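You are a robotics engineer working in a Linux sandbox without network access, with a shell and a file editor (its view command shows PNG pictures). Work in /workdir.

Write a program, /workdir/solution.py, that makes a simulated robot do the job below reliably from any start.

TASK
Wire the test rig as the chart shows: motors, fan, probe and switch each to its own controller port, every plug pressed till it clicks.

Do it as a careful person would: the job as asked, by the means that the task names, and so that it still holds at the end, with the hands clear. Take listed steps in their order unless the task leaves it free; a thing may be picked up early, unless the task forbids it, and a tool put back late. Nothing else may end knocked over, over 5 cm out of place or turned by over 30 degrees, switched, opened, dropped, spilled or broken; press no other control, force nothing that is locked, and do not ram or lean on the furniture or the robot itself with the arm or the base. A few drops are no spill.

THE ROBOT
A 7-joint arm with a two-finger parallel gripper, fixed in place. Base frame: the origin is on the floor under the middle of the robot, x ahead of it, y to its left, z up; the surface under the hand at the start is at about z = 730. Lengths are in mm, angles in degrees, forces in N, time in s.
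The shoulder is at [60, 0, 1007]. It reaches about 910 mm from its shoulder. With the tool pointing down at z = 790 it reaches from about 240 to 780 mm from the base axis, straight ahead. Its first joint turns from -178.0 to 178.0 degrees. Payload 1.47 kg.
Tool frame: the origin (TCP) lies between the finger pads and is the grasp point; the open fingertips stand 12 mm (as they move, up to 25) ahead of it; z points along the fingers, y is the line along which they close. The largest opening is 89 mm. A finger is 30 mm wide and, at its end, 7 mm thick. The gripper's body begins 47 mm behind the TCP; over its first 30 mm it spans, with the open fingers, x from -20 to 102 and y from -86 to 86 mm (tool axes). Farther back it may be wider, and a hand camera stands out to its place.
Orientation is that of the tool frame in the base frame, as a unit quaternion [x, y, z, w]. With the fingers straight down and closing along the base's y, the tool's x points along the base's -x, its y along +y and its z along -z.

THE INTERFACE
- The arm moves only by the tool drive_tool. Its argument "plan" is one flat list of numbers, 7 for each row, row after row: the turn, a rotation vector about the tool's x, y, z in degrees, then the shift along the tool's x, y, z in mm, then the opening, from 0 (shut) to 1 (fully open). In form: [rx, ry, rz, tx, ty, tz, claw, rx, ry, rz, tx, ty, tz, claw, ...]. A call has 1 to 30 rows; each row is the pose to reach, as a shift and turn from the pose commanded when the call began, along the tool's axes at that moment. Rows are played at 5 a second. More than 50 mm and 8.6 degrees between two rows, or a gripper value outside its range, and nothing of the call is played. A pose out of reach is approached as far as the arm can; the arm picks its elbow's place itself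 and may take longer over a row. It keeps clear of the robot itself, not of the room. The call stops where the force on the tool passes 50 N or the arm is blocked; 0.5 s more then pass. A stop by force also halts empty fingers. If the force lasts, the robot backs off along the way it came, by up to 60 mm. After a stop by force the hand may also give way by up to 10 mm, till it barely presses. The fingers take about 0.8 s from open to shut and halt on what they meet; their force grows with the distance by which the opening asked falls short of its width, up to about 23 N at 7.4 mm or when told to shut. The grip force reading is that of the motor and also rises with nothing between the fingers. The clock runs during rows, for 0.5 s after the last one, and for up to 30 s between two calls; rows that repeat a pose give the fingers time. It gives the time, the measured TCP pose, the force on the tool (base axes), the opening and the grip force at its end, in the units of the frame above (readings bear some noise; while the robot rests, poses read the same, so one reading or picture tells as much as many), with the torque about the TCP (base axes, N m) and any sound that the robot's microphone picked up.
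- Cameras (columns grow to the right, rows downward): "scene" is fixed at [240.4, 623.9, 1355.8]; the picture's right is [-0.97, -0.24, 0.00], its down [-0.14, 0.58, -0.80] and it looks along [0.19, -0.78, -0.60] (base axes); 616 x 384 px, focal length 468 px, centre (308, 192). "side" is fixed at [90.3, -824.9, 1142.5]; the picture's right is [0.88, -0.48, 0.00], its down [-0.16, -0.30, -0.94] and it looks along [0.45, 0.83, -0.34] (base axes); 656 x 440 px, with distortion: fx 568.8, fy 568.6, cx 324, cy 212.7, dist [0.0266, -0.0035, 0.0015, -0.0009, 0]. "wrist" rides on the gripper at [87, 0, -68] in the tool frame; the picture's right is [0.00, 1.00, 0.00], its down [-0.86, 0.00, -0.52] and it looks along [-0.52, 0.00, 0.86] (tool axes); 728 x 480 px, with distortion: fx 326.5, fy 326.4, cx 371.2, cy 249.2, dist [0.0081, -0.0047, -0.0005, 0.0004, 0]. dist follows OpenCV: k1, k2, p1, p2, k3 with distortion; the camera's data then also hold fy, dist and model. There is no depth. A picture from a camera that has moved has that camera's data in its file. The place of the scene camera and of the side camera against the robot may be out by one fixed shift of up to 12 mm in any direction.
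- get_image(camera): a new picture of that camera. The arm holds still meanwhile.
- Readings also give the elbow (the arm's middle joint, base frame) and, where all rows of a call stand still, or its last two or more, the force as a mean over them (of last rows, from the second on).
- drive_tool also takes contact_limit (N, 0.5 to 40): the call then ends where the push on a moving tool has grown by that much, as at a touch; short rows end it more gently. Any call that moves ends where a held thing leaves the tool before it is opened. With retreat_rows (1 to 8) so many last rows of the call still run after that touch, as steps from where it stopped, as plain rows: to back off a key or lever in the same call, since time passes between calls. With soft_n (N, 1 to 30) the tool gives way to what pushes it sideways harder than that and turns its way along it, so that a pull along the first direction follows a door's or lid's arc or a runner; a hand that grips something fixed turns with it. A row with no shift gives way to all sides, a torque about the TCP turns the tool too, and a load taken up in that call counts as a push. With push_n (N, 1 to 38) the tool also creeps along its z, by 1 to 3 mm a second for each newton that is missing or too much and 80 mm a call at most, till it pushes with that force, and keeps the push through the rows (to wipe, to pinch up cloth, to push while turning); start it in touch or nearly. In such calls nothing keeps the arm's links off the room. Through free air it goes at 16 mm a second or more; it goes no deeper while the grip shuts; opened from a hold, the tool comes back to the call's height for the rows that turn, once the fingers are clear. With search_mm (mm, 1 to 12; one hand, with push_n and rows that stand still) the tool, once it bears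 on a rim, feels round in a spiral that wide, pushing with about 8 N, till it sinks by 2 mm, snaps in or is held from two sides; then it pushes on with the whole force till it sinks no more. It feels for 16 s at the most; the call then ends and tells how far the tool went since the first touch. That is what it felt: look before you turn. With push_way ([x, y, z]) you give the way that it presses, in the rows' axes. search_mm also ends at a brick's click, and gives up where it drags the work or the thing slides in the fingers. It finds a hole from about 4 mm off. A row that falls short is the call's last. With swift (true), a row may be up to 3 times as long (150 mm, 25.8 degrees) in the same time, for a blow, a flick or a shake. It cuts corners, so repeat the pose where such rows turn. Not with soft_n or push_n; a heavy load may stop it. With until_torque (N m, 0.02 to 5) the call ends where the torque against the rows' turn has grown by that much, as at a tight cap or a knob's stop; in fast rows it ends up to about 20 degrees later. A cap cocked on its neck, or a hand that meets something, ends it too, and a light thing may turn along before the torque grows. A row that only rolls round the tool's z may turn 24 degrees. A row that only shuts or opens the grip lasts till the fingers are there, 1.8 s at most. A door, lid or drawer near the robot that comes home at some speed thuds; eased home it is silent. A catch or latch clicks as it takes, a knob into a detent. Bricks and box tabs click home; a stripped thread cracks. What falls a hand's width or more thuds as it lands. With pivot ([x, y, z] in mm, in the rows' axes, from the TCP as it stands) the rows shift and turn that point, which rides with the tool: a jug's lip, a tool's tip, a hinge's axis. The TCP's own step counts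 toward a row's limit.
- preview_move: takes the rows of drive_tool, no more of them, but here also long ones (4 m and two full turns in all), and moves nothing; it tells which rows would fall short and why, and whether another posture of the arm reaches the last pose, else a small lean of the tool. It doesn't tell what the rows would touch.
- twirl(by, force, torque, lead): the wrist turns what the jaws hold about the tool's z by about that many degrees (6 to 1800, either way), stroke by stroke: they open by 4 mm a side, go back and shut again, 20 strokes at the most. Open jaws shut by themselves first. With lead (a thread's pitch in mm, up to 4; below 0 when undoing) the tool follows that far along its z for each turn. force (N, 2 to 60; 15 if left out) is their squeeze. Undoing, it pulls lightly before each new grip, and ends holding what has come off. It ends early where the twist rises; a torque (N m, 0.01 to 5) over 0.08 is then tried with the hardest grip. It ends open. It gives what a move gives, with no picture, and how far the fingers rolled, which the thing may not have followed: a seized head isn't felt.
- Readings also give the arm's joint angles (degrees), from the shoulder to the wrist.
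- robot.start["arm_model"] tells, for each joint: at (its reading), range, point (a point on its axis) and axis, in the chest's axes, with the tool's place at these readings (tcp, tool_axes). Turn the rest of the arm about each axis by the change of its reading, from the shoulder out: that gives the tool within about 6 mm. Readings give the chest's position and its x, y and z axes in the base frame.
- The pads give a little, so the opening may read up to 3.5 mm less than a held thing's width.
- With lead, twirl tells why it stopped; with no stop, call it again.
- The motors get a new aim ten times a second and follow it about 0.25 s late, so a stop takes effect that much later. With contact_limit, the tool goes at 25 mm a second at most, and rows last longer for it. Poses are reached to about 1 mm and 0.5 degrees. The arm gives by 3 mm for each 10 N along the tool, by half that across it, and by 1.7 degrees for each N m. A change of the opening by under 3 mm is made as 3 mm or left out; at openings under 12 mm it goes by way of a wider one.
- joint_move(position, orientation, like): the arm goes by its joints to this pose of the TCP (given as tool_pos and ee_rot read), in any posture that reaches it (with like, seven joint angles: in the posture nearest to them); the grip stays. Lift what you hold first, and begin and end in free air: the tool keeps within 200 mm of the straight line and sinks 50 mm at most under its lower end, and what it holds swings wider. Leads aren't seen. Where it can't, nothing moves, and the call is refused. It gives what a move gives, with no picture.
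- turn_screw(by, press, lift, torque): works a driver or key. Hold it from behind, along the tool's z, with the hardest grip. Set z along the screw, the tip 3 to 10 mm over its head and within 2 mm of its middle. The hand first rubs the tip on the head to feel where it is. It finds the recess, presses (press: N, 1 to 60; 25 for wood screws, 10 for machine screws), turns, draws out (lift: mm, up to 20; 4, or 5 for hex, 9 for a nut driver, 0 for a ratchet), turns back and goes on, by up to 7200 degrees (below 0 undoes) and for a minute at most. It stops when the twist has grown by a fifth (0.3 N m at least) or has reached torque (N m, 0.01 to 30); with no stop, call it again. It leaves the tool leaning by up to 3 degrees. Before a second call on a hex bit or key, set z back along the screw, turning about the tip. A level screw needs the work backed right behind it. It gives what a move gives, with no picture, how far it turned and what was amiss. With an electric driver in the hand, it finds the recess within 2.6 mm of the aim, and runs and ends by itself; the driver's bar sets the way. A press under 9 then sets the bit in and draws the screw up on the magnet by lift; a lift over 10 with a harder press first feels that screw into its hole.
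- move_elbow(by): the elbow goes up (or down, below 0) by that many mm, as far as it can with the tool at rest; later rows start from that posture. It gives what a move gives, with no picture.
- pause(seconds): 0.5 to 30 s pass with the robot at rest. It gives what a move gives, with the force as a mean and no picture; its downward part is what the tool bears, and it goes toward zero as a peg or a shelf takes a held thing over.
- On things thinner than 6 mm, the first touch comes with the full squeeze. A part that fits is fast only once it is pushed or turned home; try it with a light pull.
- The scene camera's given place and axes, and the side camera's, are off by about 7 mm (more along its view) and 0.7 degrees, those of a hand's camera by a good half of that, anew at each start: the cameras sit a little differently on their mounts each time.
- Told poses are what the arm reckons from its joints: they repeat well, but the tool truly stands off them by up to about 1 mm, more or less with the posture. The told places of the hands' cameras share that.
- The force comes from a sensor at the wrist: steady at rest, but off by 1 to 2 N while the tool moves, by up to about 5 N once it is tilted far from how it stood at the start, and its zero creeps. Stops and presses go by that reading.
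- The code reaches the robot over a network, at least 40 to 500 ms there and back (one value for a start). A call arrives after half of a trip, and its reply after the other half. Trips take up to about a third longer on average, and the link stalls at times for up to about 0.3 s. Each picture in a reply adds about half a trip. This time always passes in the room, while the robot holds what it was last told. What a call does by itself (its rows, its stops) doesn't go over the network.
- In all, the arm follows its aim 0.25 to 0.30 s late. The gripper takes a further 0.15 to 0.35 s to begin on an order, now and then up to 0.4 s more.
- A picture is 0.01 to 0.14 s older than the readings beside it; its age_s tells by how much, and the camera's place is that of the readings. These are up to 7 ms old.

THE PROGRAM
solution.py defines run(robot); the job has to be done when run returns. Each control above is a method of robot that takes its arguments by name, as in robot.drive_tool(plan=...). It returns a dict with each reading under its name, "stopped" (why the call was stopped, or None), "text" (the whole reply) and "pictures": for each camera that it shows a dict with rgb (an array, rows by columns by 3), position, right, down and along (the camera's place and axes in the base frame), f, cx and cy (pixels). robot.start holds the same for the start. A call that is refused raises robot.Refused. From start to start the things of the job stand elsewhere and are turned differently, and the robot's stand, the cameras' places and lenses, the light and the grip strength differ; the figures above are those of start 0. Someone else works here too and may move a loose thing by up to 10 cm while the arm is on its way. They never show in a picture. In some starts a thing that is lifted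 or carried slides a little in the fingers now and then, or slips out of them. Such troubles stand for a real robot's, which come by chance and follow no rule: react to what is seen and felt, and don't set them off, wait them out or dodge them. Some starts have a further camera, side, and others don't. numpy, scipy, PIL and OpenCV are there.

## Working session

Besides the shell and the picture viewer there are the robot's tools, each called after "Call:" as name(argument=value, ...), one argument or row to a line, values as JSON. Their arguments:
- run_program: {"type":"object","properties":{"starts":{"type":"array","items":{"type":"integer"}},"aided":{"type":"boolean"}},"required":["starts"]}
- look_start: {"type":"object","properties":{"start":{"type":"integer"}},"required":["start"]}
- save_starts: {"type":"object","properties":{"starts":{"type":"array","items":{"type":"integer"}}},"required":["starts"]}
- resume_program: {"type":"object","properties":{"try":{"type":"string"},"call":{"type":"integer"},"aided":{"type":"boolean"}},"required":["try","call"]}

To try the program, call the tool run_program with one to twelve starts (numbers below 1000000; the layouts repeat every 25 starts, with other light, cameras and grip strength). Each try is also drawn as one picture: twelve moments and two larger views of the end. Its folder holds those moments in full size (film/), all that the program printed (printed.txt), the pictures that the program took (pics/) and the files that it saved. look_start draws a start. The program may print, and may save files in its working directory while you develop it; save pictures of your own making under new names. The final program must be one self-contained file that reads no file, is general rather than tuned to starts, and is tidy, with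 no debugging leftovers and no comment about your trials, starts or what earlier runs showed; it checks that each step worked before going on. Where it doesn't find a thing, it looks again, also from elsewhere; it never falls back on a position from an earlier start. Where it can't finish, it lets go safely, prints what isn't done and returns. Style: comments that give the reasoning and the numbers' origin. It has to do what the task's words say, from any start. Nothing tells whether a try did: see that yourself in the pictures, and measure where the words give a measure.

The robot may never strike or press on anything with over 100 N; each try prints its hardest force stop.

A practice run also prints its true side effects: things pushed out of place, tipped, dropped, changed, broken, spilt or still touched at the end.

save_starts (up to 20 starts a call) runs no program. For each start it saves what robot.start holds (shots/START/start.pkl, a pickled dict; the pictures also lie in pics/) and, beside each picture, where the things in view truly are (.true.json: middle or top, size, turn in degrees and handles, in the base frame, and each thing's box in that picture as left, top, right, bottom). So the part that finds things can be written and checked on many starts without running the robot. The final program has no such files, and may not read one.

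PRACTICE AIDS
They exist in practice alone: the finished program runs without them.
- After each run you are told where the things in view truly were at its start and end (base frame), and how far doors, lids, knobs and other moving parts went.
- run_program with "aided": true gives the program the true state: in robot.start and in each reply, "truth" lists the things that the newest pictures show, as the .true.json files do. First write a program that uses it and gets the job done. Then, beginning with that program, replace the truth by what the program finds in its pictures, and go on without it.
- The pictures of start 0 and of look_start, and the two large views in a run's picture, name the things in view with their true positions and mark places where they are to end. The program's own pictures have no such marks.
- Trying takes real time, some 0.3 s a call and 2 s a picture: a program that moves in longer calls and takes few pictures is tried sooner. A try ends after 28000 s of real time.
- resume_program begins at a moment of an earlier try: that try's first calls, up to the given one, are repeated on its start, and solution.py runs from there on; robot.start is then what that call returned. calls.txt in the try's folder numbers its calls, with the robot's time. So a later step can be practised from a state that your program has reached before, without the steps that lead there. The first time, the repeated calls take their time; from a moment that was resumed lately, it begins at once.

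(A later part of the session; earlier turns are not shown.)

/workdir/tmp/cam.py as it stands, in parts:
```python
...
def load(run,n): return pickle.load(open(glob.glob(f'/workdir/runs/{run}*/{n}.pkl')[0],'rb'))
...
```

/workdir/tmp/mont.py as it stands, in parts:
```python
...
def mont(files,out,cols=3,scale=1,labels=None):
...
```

View /workdir/tmp/a.png

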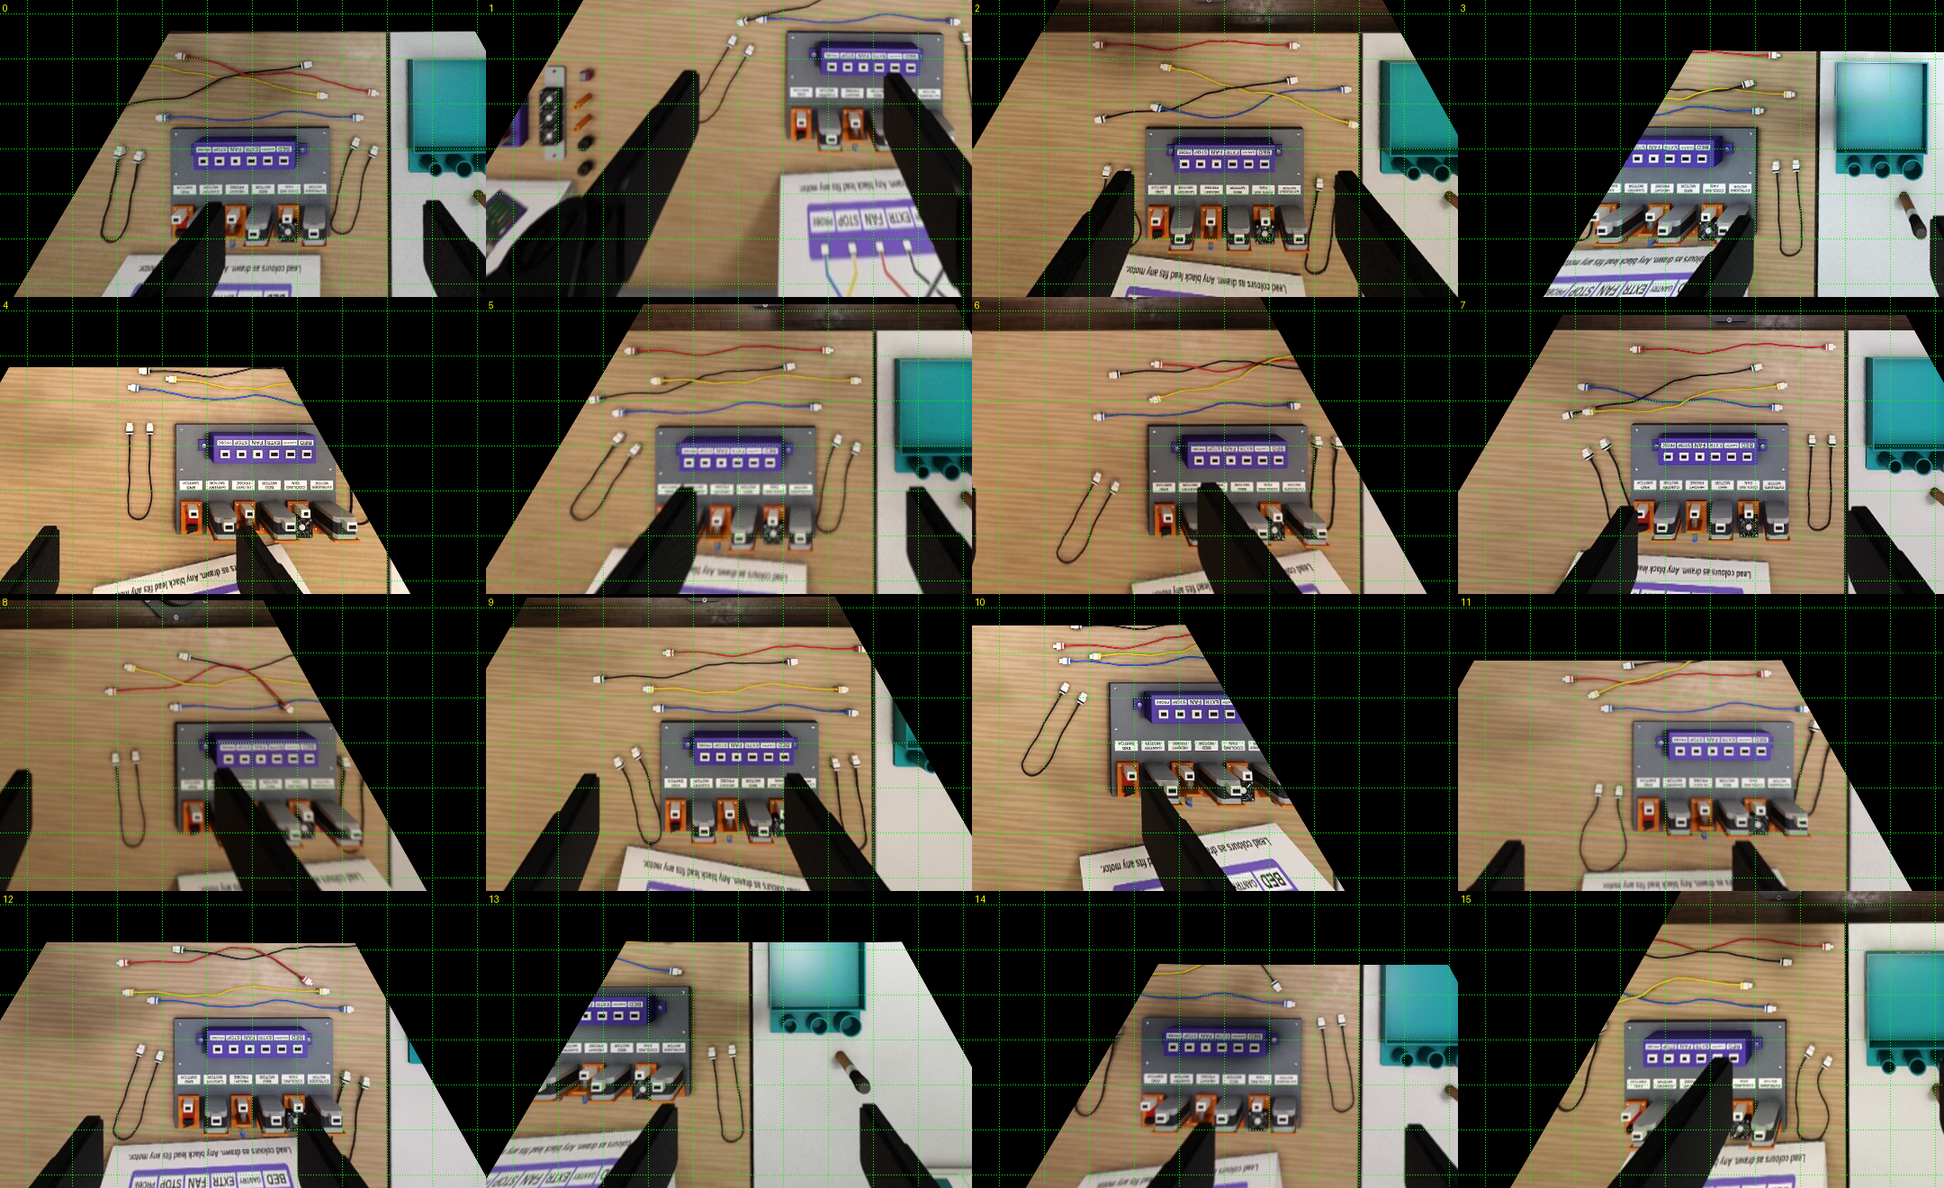

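```bash
cd /workdir && ls -la . src tmp runs && cat src/p1_base.py
```

```text
.:
total 80
drwxr-xr-x  8 agent agent 4096 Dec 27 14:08 .
drwxr-xr-x 22 root  root  4096 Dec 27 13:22 ..
-rw-r--r--  1 agent agent 1097 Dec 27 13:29 e1.py
-rw-r--r--  1 agent agent  861 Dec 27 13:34 e2.py
-rw-r--r--  1 agent agent  594 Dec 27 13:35 e3.py
-rw-r--r--  1 agent agent 1656 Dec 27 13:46 e4.py
-rw-r--r--  1 agent agent  782 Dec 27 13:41 e5.py
-rw-r--r--  1 agent agent 2866 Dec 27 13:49 e6.py
-rw-r--r--  1 agent agent 1068 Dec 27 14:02 e7.py
-rw-r--r--  1 agent agent 1869 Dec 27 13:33 kin.py
-rw-r--r--  1 agent agent 2911 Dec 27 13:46 lib0.py
drwxr-xr-x  2 agent agent 4096 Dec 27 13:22 pics
drwxr-xr-x 15 agent agent 4096 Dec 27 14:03 runs
drwxr-xr-x 27 agent agent 4096 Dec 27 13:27 shots
-rw-r--r--  1 agent agent 5848 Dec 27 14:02 solution.py
drwxr-xr-x  2 agent agent 4096 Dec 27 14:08 src
drwxr-xr-x  3 agent agent 4096 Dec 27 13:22 start0
drwxr-xr-x  2 agent agent 4096 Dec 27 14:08 tmp

runs:
total 60
drwxr-xr-x 15 agent agent 4096 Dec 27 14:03 .
drwxr-xr-x  8 agent agent 4096 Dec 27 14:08 ..
drwxr-xr-x  3 agent agent 4096 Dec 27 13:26 002_start1
drwxr-xr-x  4 agent agent 4096 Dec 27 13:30 004_start0
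drwxr-xr-x  4 agent agent 4096 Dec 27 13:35 005_start0
drwxr-xr-x  4 agent agent 4096 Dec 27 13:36 006_start0
drwxr-xr-x  4 agent agent 4096 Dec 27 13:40 007_start0
drwxr-xr-x  4 agent agent 4096 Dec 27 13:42 008_start0
drwxr-xr-x  4 agent agent 4096 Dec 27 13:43 008_start25
drwxr-xr-x  4 agent agent 4096 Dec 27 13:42 008_start50
drwxr-xr-x  4 agent agent 4096 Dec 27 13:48 009_start0
drwxr-xr-x  4 agent agent 4096 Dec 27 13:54 010_start0
drwxr-xr-x  4 agent agent 4096 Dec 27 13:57 011_start0
drwxr-xr-x  4 agent agent 4096 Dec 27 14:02 012_start0
drwxr-xr-x  4 agent agent 4096 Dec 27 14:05 013_start0

src:
total 24
drwxr-xr-x 2 agent agent 4096 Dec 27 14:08 .
drwxr-xr-x 8 agent agent 4096 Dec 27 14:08 ..
-rw-r--r-- 1 agent agent 2481 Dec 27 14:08 p1_base.py
-rw-r--r-- 1 agent agent 9145 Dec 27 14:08 p3_rig.py

tmp:
total 5284
drwxr-xr-x 2 agent agent    4096 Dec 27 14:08 .
drwxr-xr-x 8 agent agent    4096 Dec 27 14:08 ..
-rw-r--r-- 1 agent agent 2858977 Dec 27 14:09 a.png
-rw-r--r-- 1 agent agent 2513414 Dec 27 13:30 b.png
-rw-r--r-- 1 agent agent    3368 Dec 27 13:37 ba.py
-rw-r--r-- 1 agent agent    1711 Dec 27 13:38 ba0.pkl
-rw-r--r-- 1 agent agent    1486 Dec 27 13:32 cam.py
-rw-r--r-- 1 agent agent    5732 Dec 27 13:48 k.py
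-rw-r--r-- 1 agent agent     588 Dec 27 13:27 mont.py
-rw-r--r-- 1 agent agent     732 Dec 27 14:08 t1.py
import cv2
import numpy as np
from scipy.ndimage import gaussian_filter, map_coordinates
from scipy.optimize import least_squares
from scipy.spatial.transform import Rotation

# ---------------------------------------------------------------- geometry

UP = np.array([0.0, 0.0, 1.0])


def vec(*values):
    return np.array(values, float)


def unit(v):
    return v / np.linalg.norm(v)


def heading(degrees):
    """Level unit vector, turned from the base's x."""
    return vec(np.cos(np.radians(degrees)), np.sin(np.radians(degrees)), 0)


def bearing(v):
    return np.degrees(np.arctan2(v[1], v[0]))


def wrap(degrees):
    return (degrees + 180) % 360 - 180


def turn(rotvec):
    """Rotation matrix of a rotation vector in degrees."""
    return cv2.Rodrigues(np.radians(np.array(rotvec, float)))[0]


def turn_of(R):
    return Rotation.from_matrix(R).as_rotvec(degrees=True)


def plug_axes(yaw, dip=0.0, roll=0.0):
    """Axes (nose, side, top) of a plug that heads to yaw with its nose dipped."""
    return turn([0, 0, yaw]) @ turn([0, dip, 0]) @ turn([roll, 0, 0])


def hand_axes(axes, lean):
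    """Tool axes for a grip on a plug's sides. With lean 0 the fingers point at
    its top face, with 90 along its nose; the camera is on the side of the top."""
    c, s = np.cos(np.radians(lean)), np.sin(np.radians(lean))
    return axes @ np.array([[c, 0, s], [0, -1, 0], [s, 0, -c]])


# ------------------------------------------------- the things (measured, mm)

# Rig frame: origin on the bench under the middle of the controller's row of
# ports, x toward the devices, y along the row. Sizes were triangulated from
# hand-camera pictures.
BENCH_Z = 730.0
PLATE_TOP, CONTROLLER_TOP = 12.0, 38.0
NOSE_WIDTH = {"black": 12.0, "red": 7.0, "blue": 9.5, "yellow": 9.5}

# The chart: device -> lead colour, controller port, device socket (mouths).
WIRING = {
    "extruder motor": ("black", (0, 16, 40), (122, 140, 62)),    # port EXTR
    "cooling fan": ("red", (0, -16, 40), (122, 84, 34)),         # port FAN
    "bed motor": ("black", (0, 80, 40), (122, 28, 62)),          # port BED
    "height probe": ("blue", (0, -80, 40), (122, -28, 34)),      # port PROBE
    "gantry motor": ("black", (0, 48, 40), (122, -84, 62)),      # port GANTRY
    "end switch": ("yellow", (0, -48, 40), (122, -140, 34)),     # port STOP
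}

# Plug frame: origin in the middle of the shoulder, x along the nose.
BODY_LENGTH, BODY_WIDTH, BODY_HEIGHT, NOSE_LENGTH = 16.0, 14.0, 10.0, 7.0
```

```bash
cd /workdir && cat src/p3_rig.py && cat lib0.py && cat kin.py
```

```text
# ---------------------------------------------------------------- pictures

class View:
    """A picture with its camera, corrected by the calibrated mount error."""

    def __init__(self, picture, mount=np.zeros(6), gain=np.ones(3)):
        self.picture = picture
        self.rgb = picture["rgb"].astype(np.float32) * gain.astype(np.float32)
        self.f = vec(picture["f"], picture.get("fy", picture["f"]))
        self.centre = vec(picture["cx"], picture["cy"])
        self.dist = np.array(picture.get("dist", np.zeros(5)), float)
        told = np.c_[picture["right"], picture["down"], picture["along"]]
        self.told = Rotation.from_matrix(told).as_matrix()
        self.set_mount(mount)

    def set_mount(self, mount):
        self.position = self.picture["position"] + self.told @ mount[:3]
        self.R = self.told @ turn(mount[3:])

    def project(self, points):
        q = (points - self.position) @ self.R
        depth = np.maximum(q[..., 2], 1.0)
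        # The lens model only holds near the picture, so far points are clipped.
        x, y = np.clip(q[..., 0] / depth, -2, 2), np.clip(q[..., 1] / depth, -2, 2)
        k1, k2, p1, p2, k3 = self.dist
        r2 = x * x + y * y
        k = 1 + r2 * (k1 + r2 * (k2 + r2 * k3))
        xd = x * k + 2 * p1 * x * y + p2 * (r2 + 2 * x * x)
        yd = y * k + p1 * (r2 + 2 * y * y) + 2 * p2 * x * y
        return np.stack([xd, yd], -1) * self.f + self.centre

    def ray(self, pixel):
        K = np.array([[self.f[0], 0, self.centre[0]], [0, self.f[1], self.centre[1]], [0, 0, 1]])
        x, y = cv2.undistortPoints(np.array(pixel, float).reshape(1, 1, 2), K, self.dist).ravel()
        return unit(self.R @ vec(x, y, 1))

    def at_height(self, pixel, z):
        ray = self.ray(pixel)
        return self.position + ray * (z - self.position[2]) / ray[2]

    def clear(self, uv, margin=6):
        """Pixels inside the picture that nearly shut fingers do not hide."""
        u, v = uv[..., 0], uv[..., 1]
        h, w = self.rgb.shape[:2]
        fingers = (v > 272) & (abs(u - self.centre[0]) < 80 + 1.5 * np.maximum(0, v - 385))
        return (u > margin) & (u < w - margin) & (v > margin) & (v < h - margin) & ~fingers

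    def plan(self, image, xs, ys, z):
        """The image as a plan of the level z: rows follow xs, columns ys."""
        X, Y = np.meshgrid(xs, ys, indexing="ij")
        uv = self.project(np.stack([X, Y, np.full(X.shape, z)], -1)).astype(np.float32)
        return cv2.remap(image, uv[..., 0], uv[..., 1], cv2.INTER_LINEAR), self.clear(uv, 1)


def sample(image, uv):
    return map_coordinates(image, [uv[..., 1], uv[..., 0]], order=1, mode="nearest")


# ---------------------------------------------------------------- the rig

def rig_marks():
    """Level rectangles on the rig: x, y, z, length in x and in y, and +1 where
    they are lighter than their surroundings (labels, rims), -1 for mouths."""
    marks = []
    for colour, port, socket in WIRING.values():
        mouth = NOSE_WIDTH[colour] + 1
        marks += [(-22, port[1], CONTROLLER_TOP + 0.2, 10.3, 29.2, 1),
                  (79, socket[1], PLATE_TOP + 0.1, 20.3, 48.3, 1),
                  (0, port[1], port[2] - 0.2, 16.1, 18.2, 1),
                  (0, port[1], port[2] + 0.2, 7, mouth, -1),
                  (socket[0], socket[1], socket[2] + 0.2, 7, mouth, -1)]
    return np.array(marks)


def rig_edges():
    """Points on the marks' edges, with the direction to the lighter side."""
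    points, lighter = [], []
    for x, y, z, lx, ly, sign in rig_marks():
        for out, length, half in ((vec(1, 0, 0), ly, lx / 2), (vec(0, 1, 0), lx, ly / 2)):
            for t in np.linspace(-0.35, 0.35, max(3, int(length / 3))):
                for side in (-1, 1):
                    points.append(vec(x, y, z) + side * half * out + t * length * out[[1, 0, 2]])
                    lighter.append(-sign * side * out)
    return np.array(points), np.array(lighter)


EDGE_POINTS, EDGE_LIGHTER = rig_edges()


class Rig:
    """The rig's place: x, y, z of its origin and its yaw."""

    def __init__(self, pose):
        self.pose = np.array(pose, float)
        self.origin, self.yaw = self.pose[:3], self.pose[3]
        self.R = turn([0, 0, self.yaw])

    def world(self, points):
        return np.asarray(points, float) @ self.R.T + self.origin

    def local(self, points):
        return (points - self.origin) @ self.R


def find_rig(view):
    """Coarse place of the rig, or None. The purple controller with its white
    marks is matched together with the row of device labels, since the chart
    shows a purple bar too."""
    r, g, b = np.moveaxis(view.rgb + 8, 2, 0)
    purple = np.clip(((b - g) / b - 0.1) * 3, 0, 1) * (r > 0.9 * g)
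    xs, ys = np.arange(150, 950, 2.0), np.arange(-550, 550, 2.0)
    top, _ = view.plan(purple.astype(np.float32), xs, ys, BENCH_Z + CONTROLLER_TOP)
    low, _ = view.plan(np.log(view.rgb.min(2) + 20), xs, ys, BENCH_Z + PLATE_TOP)
    grid = np.stack(np.meshgrid(np.arange(-44, 45, 2.0), np.arange(-180, 181, 2.0), indexing="ij"), -1)
    best = (0.8, None)      # two correlations; a true match sums to over 1.1
    for yaw in np.arange(-20, 20.1, 2):
        q = grid @ turn([0, 0, yaw])[:2, :2]
        box = (abs(q[..., 0] + 7) < 26) & (abs(q[..., 1]) < 101)
        labels = np.zeros_like(box)
        for x, y, z, lx, ly, sign in rig_marks():
            on_plate = z < PLATE_TOP + 1
            inside = (abs(q[..., 0] - (0 if on_plate else x)) < lx / 2) & (abs(q[..., 1] - y) < ly / 2)
            if on_plate:
                labels |= inside
            elif x <= 0:
                box &= ~inside
        a = cv2.matchTemplate(top, box.astype(np.float32), cv2.TM_CCOEFF_NORMED)
        b = cv2.matchTemplate(low, labels.astype(np.float32), cv2.TM_CCOEFF_NORMED)
        shift = np.round(79 / 2 * heading(yaw)[:2]).astype(int)
        score = a + np.roll(cv2.dilate(b, np.ones((3, 3))), -shift, (0, 1))
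        i, j = np.unravel_index(score.argmax(), score.shape)
        if score[i, j] > best[0]:
            best = (score[i, j], Rig([xs[i] + 44, ys[j] + 180, BENCH_Z, yaw]))
    return best[1]


def measure_edges(view, rig, reach):
    """Where the marks' edges lie in the picture. The whole pattern is first slid
    by up to reach pixels, so that no single edge locks onto lettering."""
    P, across = rig.world(EDGE_POINTS), EDGE_LIGHTER @ rig.R.T
    uv = view.project(P)
    tangent = view.project(P + 0.1 * np.cross(UP, across)) - uv
    normal = tangent[:, ::-1] * [1, -1] / (np.linalg.norm(tangent, axis=1)[:, None] + 1e-9)
    normal *= np.sign(((view.project(P + 0.1 * across) - uv) * normal).sum(1))[:, None]
    index = np.flatnonzero(view.clear(uv, 6 + reach) & ((P - view.position) @ view.R[:, 2] > 30))
    uv, normal = uv[index], normal[index]
    grey = view.rgb.min(2)
    gx, gy = gaussian_filter(grey, 0.8, order=(0, 1)), gaussian_filter(grey, 0.8, order=(1, 0))

    def slope(at):
        return sample(gx, at) * normal[:, 0] + sample(gy, at) * normal[:, 1]

    shifts = np.mgrid[-reach:reach + 1, -reach:reach + 1].reshape(2, -1).T
    uv = uv + shifts[slope(uv + shifts[:, None]).sum(1).argmax()]
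    steps = np.arange(-2.5, 2.51, 0.25)
    profile = slope(uv + steps[:, None, None] * normal)
    peak, place = profile.max(0), profile.argmax(0)
    weight = np.maximum(profile - 0.6 * peak, 0) + 1e-9
    offset = steps @ weight / weight.sum(0)
    good = (place > 1) & (place < len(steps) - 2) & (peak > 6)
    return index[good], (uv + offset[:, None] * normal)[good], normal[good]


def edge_errors(view, rig, edges):
    index, uv, normal = edges
    return ((view.project(rig.world(EDGE_POINTS[index])) - uv) * normal).sum(1)


def calibrate(views, rig):
    """Fit the rig's place and the camera's mount error to views from different
    sides. Returns both and the median edge error in pixels."""
    start = np.r_[rig.pose, np.zeros(6)]
    # Weak priors: the mount is told to about 4 mm and 0.4 degrees.
    spread = vec(50, 50, 5, 10, 4, 4, 4, 0.5, 0.5, 0.5)
    x = start.copy()
    for reach in (12, 6, 1):
        found = [measure_edges(view, Rig(x[:4]), reach) for view in views]

        def errors(x):
            for view in views:
                view.set_mount(x[4:])
            return np.concatenate([edge_errors(v, Rig(x[:4]), e) for v, e in zip(views, found)]
                                  + [(x - start) / spread])

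        x = least_squares(errors, x, loss="soft_l1", f_scale=0.3, max_nfev=20).x
        error = errors(x)
    return Rig(x[:4]), x[4:], np.median(abs(error)) if len(error) > 150 * len(views) else np.inf


def white_balance(view, rig):
    """Channel gains that make the device labels neutral."""
    points = np.array([(79 + dx, socket[1] + dy, PLATE_TOP) for _, _, socket in WIRING.values()
                       for dx in range(-8, 9, 2) for dy in range(-22, 23, 2)])
    uv = view.project(rig.world(points))
    uv = uv[view.clear(uv)]
    rgb = np.stack([sample(view.rgb[..., c], uv) for c in range(3)], 1)
    white = np.median(rgb[rgb.sum(1) >= np.percentile(rgb.sum(1), 60)], 0)
    return white.mean() / white
import numpy as np, cv2, pickle, time
from scipy.spatial.transform import Rotation as Rot
def V(*a): return np.array(a,float)
_print=print
def print(*a): _print(*a,file=open('log.txt','a'))
def unit(v): return v/np.linalg.norm(v)
def frame(z,x):
    z=unit(np.array(z,float)); x=np.array(x,float); x=unit(x-z*(x@z))
    return np.c_[x,np.cross(z,x),z]
DOWN=frame([0,0,-1],[-1,0,0])
class Arm:
    def __init__(s,robot):
        s.r=robot; s.last=robot.start; s.sync(); s.claw=min(1,s.last['opening']/89); s.n=0
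    def meas(s):
        return np.array(s.last['tool_pos'],float),Rot.from_quat(s.last['ee_rot']).as_matrix()
    def sync(s): s.p,s.R=s.meas()
    def go(s,p,R=None,claw=None,step=45,rstep=8,hold=0,**kw):
        p=np.array(p,float); R=s.R if R is None else R
        if claw is not None: s.claw=claw
        while True:
            d=s.R.T@(p-s.p); rv=Rot.from_matrix(s.R.T@R).as_rotvec(degrees=True)
            n=max(1,int(np.ceil(max(np.linalg.norm(d)/step,np.linalg.norm(rv)/rstep))))
            m=min(n,30-hold)
            rows=[[*(rv*k/n),*(d*k/n),s.claw] for k in range(1,m+1)]
            rows+=[rows[-1]]*hold
            s.last=s.r.drive_tool(plan=[float(v) for r in rows for v in r],**kw)
            s.p=s.p+s.R@d*m/n; s.R=s.R@Rot.from_rotvec(rv*m/n,degrees=True).as_matrix()
            if s.last['stopped']: print('STOP',s.last['stopped']); s.sync(); break
            if m==n: break
        mp,mR=s.meas()
        print('go',p.round(1),'err',(mp-p).round(1),round(np.degrees(Rot.from_matrix(mR.T@R).magnitude()),2),'F',s.last['contact_force'],'op',s.last['opening'],s.last['grasp_force'],'q',s.last['joint angles'])
        return s.last
    def pic(s,name,cam='wrist'):
        r=s.r.get_image(camera=cam); c=r['pictures'][cam]
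        c=dict(c); c['tool_pos']=s.last['tool_pos']; c['ee_rot']=s.last['ee_rot']; c['truth']=r.get('truth'); c['opening']=s.last['opening']
        pickle.dump(c,open(f'{name}.pkl','wb')); return c
    def jm(s,p,R,like=None):
        kw={} if like is None else dict(like=[float(v) for v in like])
        s.last=s.r.joint_move(position=[float(v) for v in p],orientation=Rot.from_matrix(R).as_quat().tolist(),**kw)
        s.sync(); print('jm',np.round(p,1),'err',(s.p-p).round(1),'q',s.last['joint angles'],s.last['stopped'],s.last['time'])
RCT=np.c_[[0,1,0],[-0.8558,0,-0.5173],[-0.5173,0,0.8558]]
def view_pose(target,dist,az,tilt):
    h=V(np.cos(np.radians(az)),np.sin(np.radians(az)),0); t=np.radians(tilt)
    al=V(0,0,-1)*np.cos(t)+h*np.sin(t); dn=h*np.cos(t)+V(0,0,1)*np.sin(t)
    R=Rot.from_matrix(np.c_[np.cross(dn,al),dn,al]@RCT.T).as_matrix()
    return V(*target)-al*dist-R@V(87,0,-68),R
def rows_to(A,poses):
    return [float(v) for p,R in poses for v in (*Rot.from_matrix(A.R.T@R).as_rotvec(degrees=True),*(A.R.T@(np.array(p,float)-A.p)),A.claw)]
def hd(deg): return V(np.cos(np.radians(deg)),np.sin(np.radians(deg)),0)
UP=V(0,0,1)
class Kin:
    def __init__(s,start):
        m=start['arm_model']; c=np.array(start['chest position'],float); C=np.array(start['chest axes'],float).T
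        s.q0=np.array(m['at'],float); s.lim=np.array(m['range'],float)
        s.pt=np.array(m['point'])@C.T+c; s.ax=np.array(m['axis'])@C.T; s.ax/=np.linalg.norm(s.ax,axis=1)[:,None]
        s.tcp=C@np.array(m['tcp'])+c; s.R0=Rot.from_matrix(C@np.array(m['tool_axes']).T).as_matrix()
        s.Kx=[np.array([[0,-a[2],a[1]],[a[2],0,-a[0]],[-a[1],a[0],0]]) for a in s.ax]
        s.K2=[k@k for k in s.Kx]
    def fk(s,q):
        R=np.eye(3);t=np.zeros(3);P=np.zeros((7,3));A=np.zeros((7,3))
        d=np.radians(q-s.q0)
        for i in range(7):
            P[i]=R@s.pt[i]+t;A[i]=R@s.ax[i]
            R=R@(np.eye(3)+np.sin(d[i])*s.Kx[i]+(1-np.cos(d[i]))*s.K2[i]); t=P[i]-R@s.pt[i]
        return R@s.tcp+t,R@s.R0,P,A
    def ik(s,p,R,q,it=40,margin=4,pull=0.3):
        q=np.array(q,float);lo=s.lim[:,0]+margin;hi=s.lim[:,1]-margin
        mid=s.lim.mean(1);half=(s.lim[:,1]-s.lim[:,0])/2
        for k in range(it):
            tp,tR,P,A=s.fk(q)
            e=np.r_[(p-tp)/300,cv2.Rodrigues(R@tR.T)[0].ravel()]
            J=np.r_[np.cross(A,tp-P).T/300,A.T]
            free=np.ones(7)
            g=-(((q-mid)/half)**5)*pull*(k<it-6)
            for _ in range(2):
                Jf=J*free; Ji=Jf.T@np.linalg.inv(Jf@Jf.T+1e-4*np.eye(6))
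                dq=Ji@e+(np.eye(7)-Ji@Jf)@(g*free)
                free=free*~(((q<=lo)&(dq<0))|((q>=hi)&(dq>0)))
            dq*=min(1,0.4/max(np.abs(dq).max(),1e-9))
            q=np.clip(q+np.degrees(dq),lo,hi)
        tp,tR,P,A=s.fk(q)
        return q,np.linalg.norm(p-tp)+300*np.linalg.norm(cv2.Rodrigues(R@tR.T)[0]),P
def grip_frame(d,u,a):
    a=np.radians(a); d=np.array(d,float);u=np.array(u,float)
    return frame(np.sin(a)*d-np.cos(a)*u,np.cos(a)*d+np.sin(a)*u)
```

```bash
cd /workdir && cat e6.py && cat tmp/cam.py tmp/mont.py tmp/t1.py
```

```text
AA=66;SS=12
def tcp_for(sh,d,u,a=AA,s=SS):
    R=grip_frame(d,u,a); return sh-s*d-4.3*u-R@V(-15,0,25),R
def settle(A,p,R):
    for i in range(3):
        A.sync()
        if np.linalg.norm(A.p-p)<.25: break
        A.go(p,R)
def run(robot):
    A=Arm(robot);K=Kin(pickle.load(open('/workdir/shots/0/start.pkl','rb')) if 'arm_model' not in robot.start else robot.start)
    K.lim[5]=[5,145];K.lim[3]=[0,168]
    def best(p,R,sg):
        out=[]
        az=np.degrees(np.arctan2(p[1],p[0]))
        for seed in ([az,20,0,120,-sg*90,70,sg*150],[az+sg*50,50,-sg*50,120,-sg*30,60,sg*140],[az-sg*40,50,sg*50,100,-sg*50,120,sg*160]):
            q,e,P=K.ik(p,R,seed,it=40)
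            if e<1 and P[3][2]>950: out.append((max(abs(q[6])-150,0)+max(q[5]-110,0)+max(25-q[5],0)+max(q[3]-150,0),q,P))
        return min(out,key=lambda o:o[0])[1]
    def jm(p,R,seed=None):
        q,e,P=K.ik(p,R,A.last['joint angles'] if seed is None else seed); print('want',q.round(),round(e,1))
        try: A.jm(p,R,q)
        except robot.Refused as e: print('refused',e); A.go(p,R)
    def plugs(name):
        return [t for t in A.pic('t','side')['truth'] if t['name']==name]
    def do(t,so,tag):
        phi=(t['yaw']-90+180)%360-180; d=hd(phi); sg=-1 if phi>0 else 1
        p,R=tcp_for(V(*t['centre'][:2],735)+d*7.5,d,UP)
        q=best(p,R,sg)
        # chain backwards from the pick to an upright pose
        chain=[]
        for a,h in ((66,70),(35,130),(0,180)):
            Ra=grip_frame(d,UP,a);q=K.ik(p+UP*h,Ra,q)[0];chain.append((p+UP*h,Ra,q))
        A.go(A.p,claw=0.33,hold=2)
        jm(V(450,0,950),frame([0,0,-1],[1,0,0]),[0,0,0,120,0,60,0])
        for c in chain[::-1]: jm(*c)
        A.go(p+UP*6,R,hold=1)
        A.go(p-UP*4,R,contact_limit=3,step=1.5); print(A.last['tool_pos'],p)
        A.go(A.p+UP*0.7,R)
        A.go(A.p,claw=0,hold=5);A.pic(tag+'0')
        p0=A.p+UP*40;A.go(p0)
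        p,R=tcp_for(so,-UP,V(-1,0,0)); p1=p+UP*70
        for f,pit,yw in ((.25,45,0),(.5,90,0),(.75,90,.5),(1,90,1)):
            h=hd(phi+yw*(-sg*180-phi));c,s=np.cos(np.radians(pit)),np.sin(np.radians(pit))
            pp=p0+(p1-p0)*f;pp[2]=p0[2]+(p1[2]-p0[2])*min(1,2*f)
            jm(pp,grip_frame(c*h-s*UP,s*h+c*UP,AA))
        A.pic(tag+'1','side')
        A.go(p+UP*10,R);settle(A,p+UP*10,R); A.pic(tag+'2')
        A.go(p-UP*12,contact_limit=22,step=1.5);print(A.last['text'],p)
        A.go(A.p,claw=0.27,hold=4);A.go(A.p+UP*120);A.go(A.p-V(150,0,0));A.pic(tag+'3','side')
    C=lambda y:V(498.6,-64.9+y,770);D=lambda y,z:V(620.5,-64.9+y,z)
    do(min(plugs('fan lead plug'),key=lambda t:t['centre'][2]),D(84,764),'a')
    do(min(plugs('motor lead plug'),key=lambda t:t['centre'][0]),C(16),'b')
    do(min([t for t in plugs('motor lead plug') if t['centre'][2]<745],key=lambda t:t['centre'][0]),D(140,792),'c')
    A.go(*view_pose((560,-45,750),300,0,10));A.pic('top')
import numpy as np,cv2,pickle,glob
from mont import *
def load(run,n): return pickle.load(open(glob.glob(f'/workdir/runs/{run}*/{n}.pkl')[0],'rb'))
def K(c): return np.array([[c['f'],0,c['cx']],[0,c.get('fy',c['f']),c['cy']],[0,0,1]])
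def Rc(c): return np.c_[c['right'],c['down'],c['along']]
def proj(c,P):
    q=(np.atleast_2d(P)-c['position'])@Rc(c)
    return cv2.projectPoints(q,np.zeros(3),np.zeros(3),K(c),np.array(c.get('dist',np.zeros(5)),float))[0][:,0]
def ray(c,uv):
    n=cv2.undistortPoints(np.array(uv,float).reshape(-1,1,2),K(c),np.array(c.get('dist',np.zeros(5)),float))[:,0]
    return np.c_[n,np.ones(len(n))]@Rc(c).T
def onz(c,uv,z):
    r=ray(c,uv); return c['position']+r*((z-c['position'][2])/r[:,2])[:,None]
def ortho(c,x0,x1,y0,y1,z,s):
    X,Y=np.meshgrid(np.arange(x0,x1,1/s),np.arange(y0,y1,1/s),indexing='ij')
    uv=proj(c,np.c_[X.ravel(),Y.ravel(),np.full(X.size,z)]).reshape(*X.shape,2).astype(np.float32)
    return cv2.remap(c['rgb'],uv[...,0],uv[...,1],cv2.INTER_CUBIC)
def tri(obs):
    A=np.zeros((3,3));b=np.zeros(3)
    for c,uv in obs:
        r=ray(c,uv)[0];r/=np.linalg.norm(r);M=np.eye(3)-np.outer(r,r);A+=M;b+=M@c['position']
    return np.linalg.solve(A,b)
def grid(im,x0,y0,s,d=5):
    im=im.copy()
    for k in range(0,int(im.shape[0]/s)+1):
        if (k+x0)%d==0: im[min(int(k*s),im.shape[0]-1),::4]=(0,255,0)
    for k in range(0,int(im.shape[1]/s)+1):
        if (k+y0)%d==0: im[::4,min(int(k*s),im.shape[1]-1)]=(0,255,0)
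    return im
import sys,numpy as np
from PIL import Image, ImageDraw
def mont(files,out,cols=3,scale=1,labels=None):
    ims=[Image.open(f).convert('RGB') if isinstance(f,str) else Image.fromarray(f) for f in files]
    w=max(i.width for i in ims);h=max(i.height for i in ims)
    rows=(len(ims)+cols-1)//cols
    M=Image.new('RGB',(w*cols,h*rows))
    for k,i in enumerate(ims):
        if labels: ImageDraw.Draw(i).text((3,3),str(labels[k]),fill=(255,255,0))
        M.paste(i,(k%cols*w,k//cols*h))
    if scale!=1: M=M.resize((int(M.width*scale),int(M.height*scale)),Image.LANCZOS)
    M.save(out)
import pickle,time,sys
exec(open('/workdir/src/p1_base.py').read()+open('/workdir/src/p3_rig.py').read())
from mont import *
np.set_printoptions(suppress=True,linewidth=200,precision=1)
ims=[]
for i in range(25):
    d=pickle.load(open(f'../shots/{i}/start.pkl','rb'));v=View(d['pictures']['wrist']);t=time.time()
    r=find_rig(v)
    if r is None: print(i,None);continue
    r2,m,e=calibrate([v],r)
    print(i,r.pose,r2.pose,round(e,2),round(time.time()-t,1),end=' | ' if i%2==0 else '\n')
    im,ok=v.plan(v.rgb,r2.pose[0]+np.arange(-330,330,2.),r2.pose[1]+np.arange(-560,520,2.),730)
    im=im.astype(np.uint8);im[15::50,::3]=(0,255,0);im[::3,30::50]=(0,255,0);ims.append(im)
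mont(ims[:16],'a.png',4,labels=range(25),scale=.9)
```

View /workdir/start0/pics/000_scene.png

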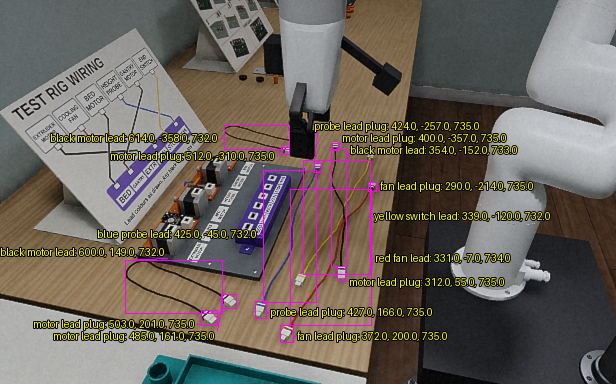

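View /workdir/start0/pics/000_wrist.png

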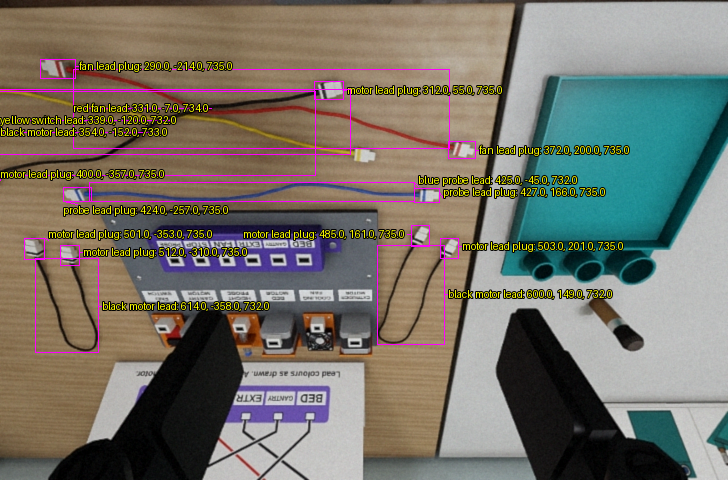

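```bash
cd /workdir && ls runs/004_start0 runs/009_start0 runs/010_start0 runs/013_start0 | tr '\n' ' ' && cd tmp && python -c "
from cam import *
ims=[load('010',n)['rgb'] for n in ('a0','a2','b2','top')]
mont(ims,'a.png',2)"
```

```text
runs/004_start0: a1.pkl a10.pkl a11.pkl a2.pkl a3.pkl a4.pkl a5.pkl a6.pkl a7.pkl a8.pkl a9.pkl calls.txt film film.png pics printed.txt solution.py  runs/009_start0: b1.pkl b2.pkl b3.pkl b4.pkl b5.pkl calls.txt film film.png log.txt pics printed.txt s0.pkl solution.py  runs/010_start0: a0.pkl a1.pkl a2.pkl a3.pkl b0.pkl b1.pkl b2.pkl b3.pkl c0.pkl c1.pkl c2.pkl c3.pkl calls.txt film film.png log.txt pics printed.txt solution.py t.pkl top.pkl  runs/013_start0: b0.pkl b1.pkl b2.pkl b3.pkl calls.txt film film.png log.txt pics printed.txt solution.py 
```

View /workdir/tmp/a.png

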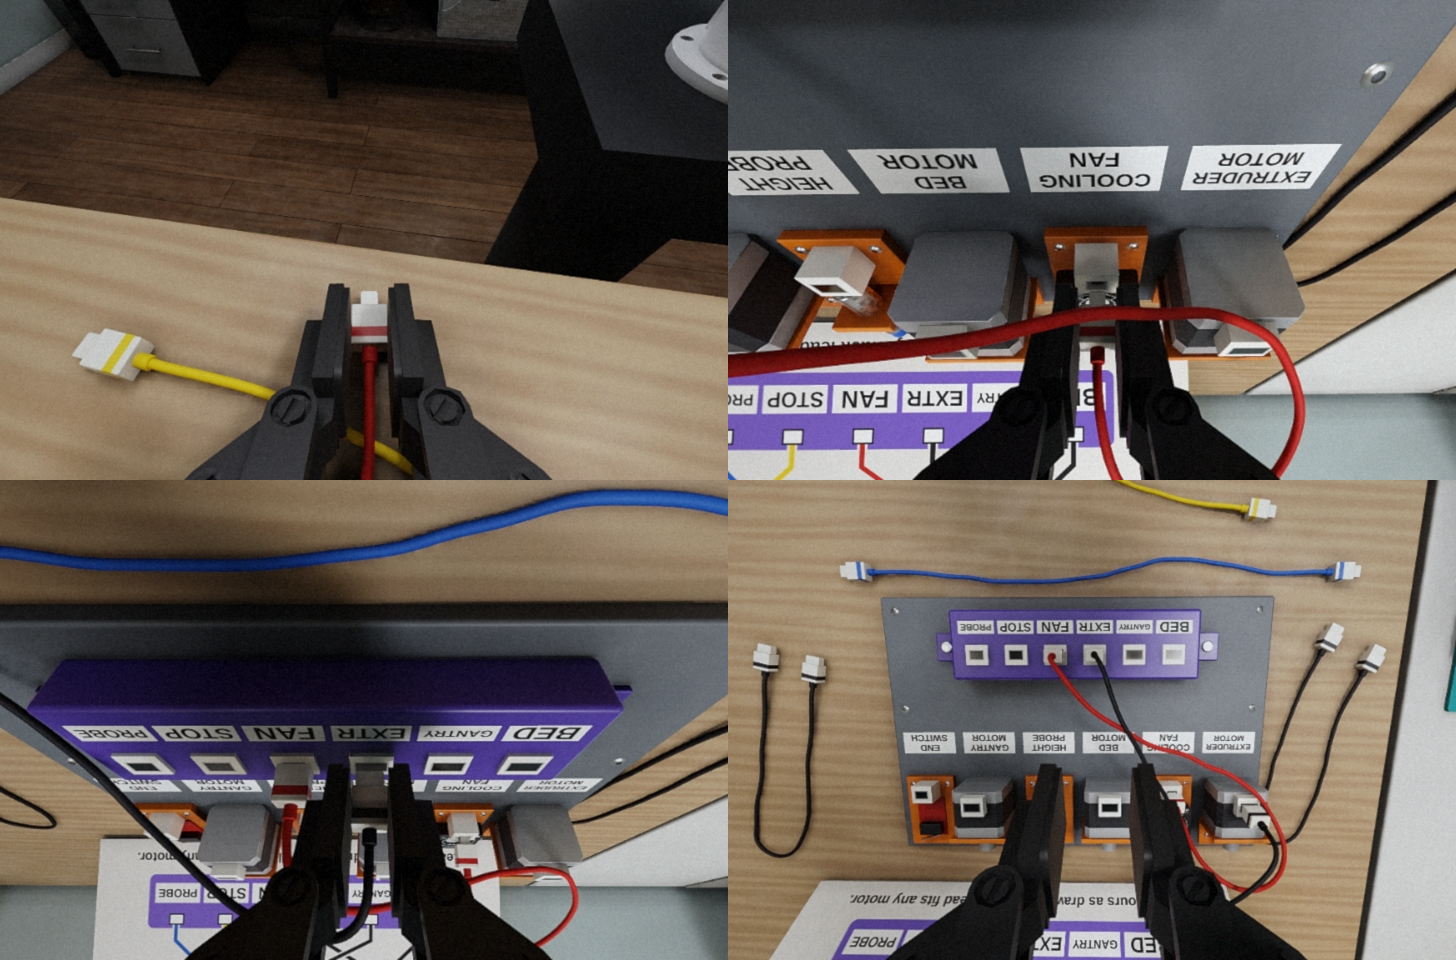

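```bash
cd /workdir/tmp && python -c "
from cam import *
ims=[]
for r,n in (('010','a0'),('010','a2'),('010','b0'),('010','b2'),('010','c0'),('010','c2')):
    c=load(r,n)['rgb'][255:385,320:420]
    c=(255*(c/255.)**0.6).astype(np.uint8)
    ims.append(cv2.resize(c,None,fx=4,fy=4,interpolation=cv2.INTER_CUBIC))
c=load('010','a0')['rgb'][300:430,60:160];ims.append(cv2.resize(c,None,fx=4,fy=4,interpolation=cv2.INTER_CUBIC))
c=load('010','top')['rgb'][130:260,570:670];ims.append(cv2.resize(c,None,fx=4,fy=4,interpolation=cv2.INTER_CUBIC))
mont(ims,'a.png',4)"
```

```text
(no output)
```

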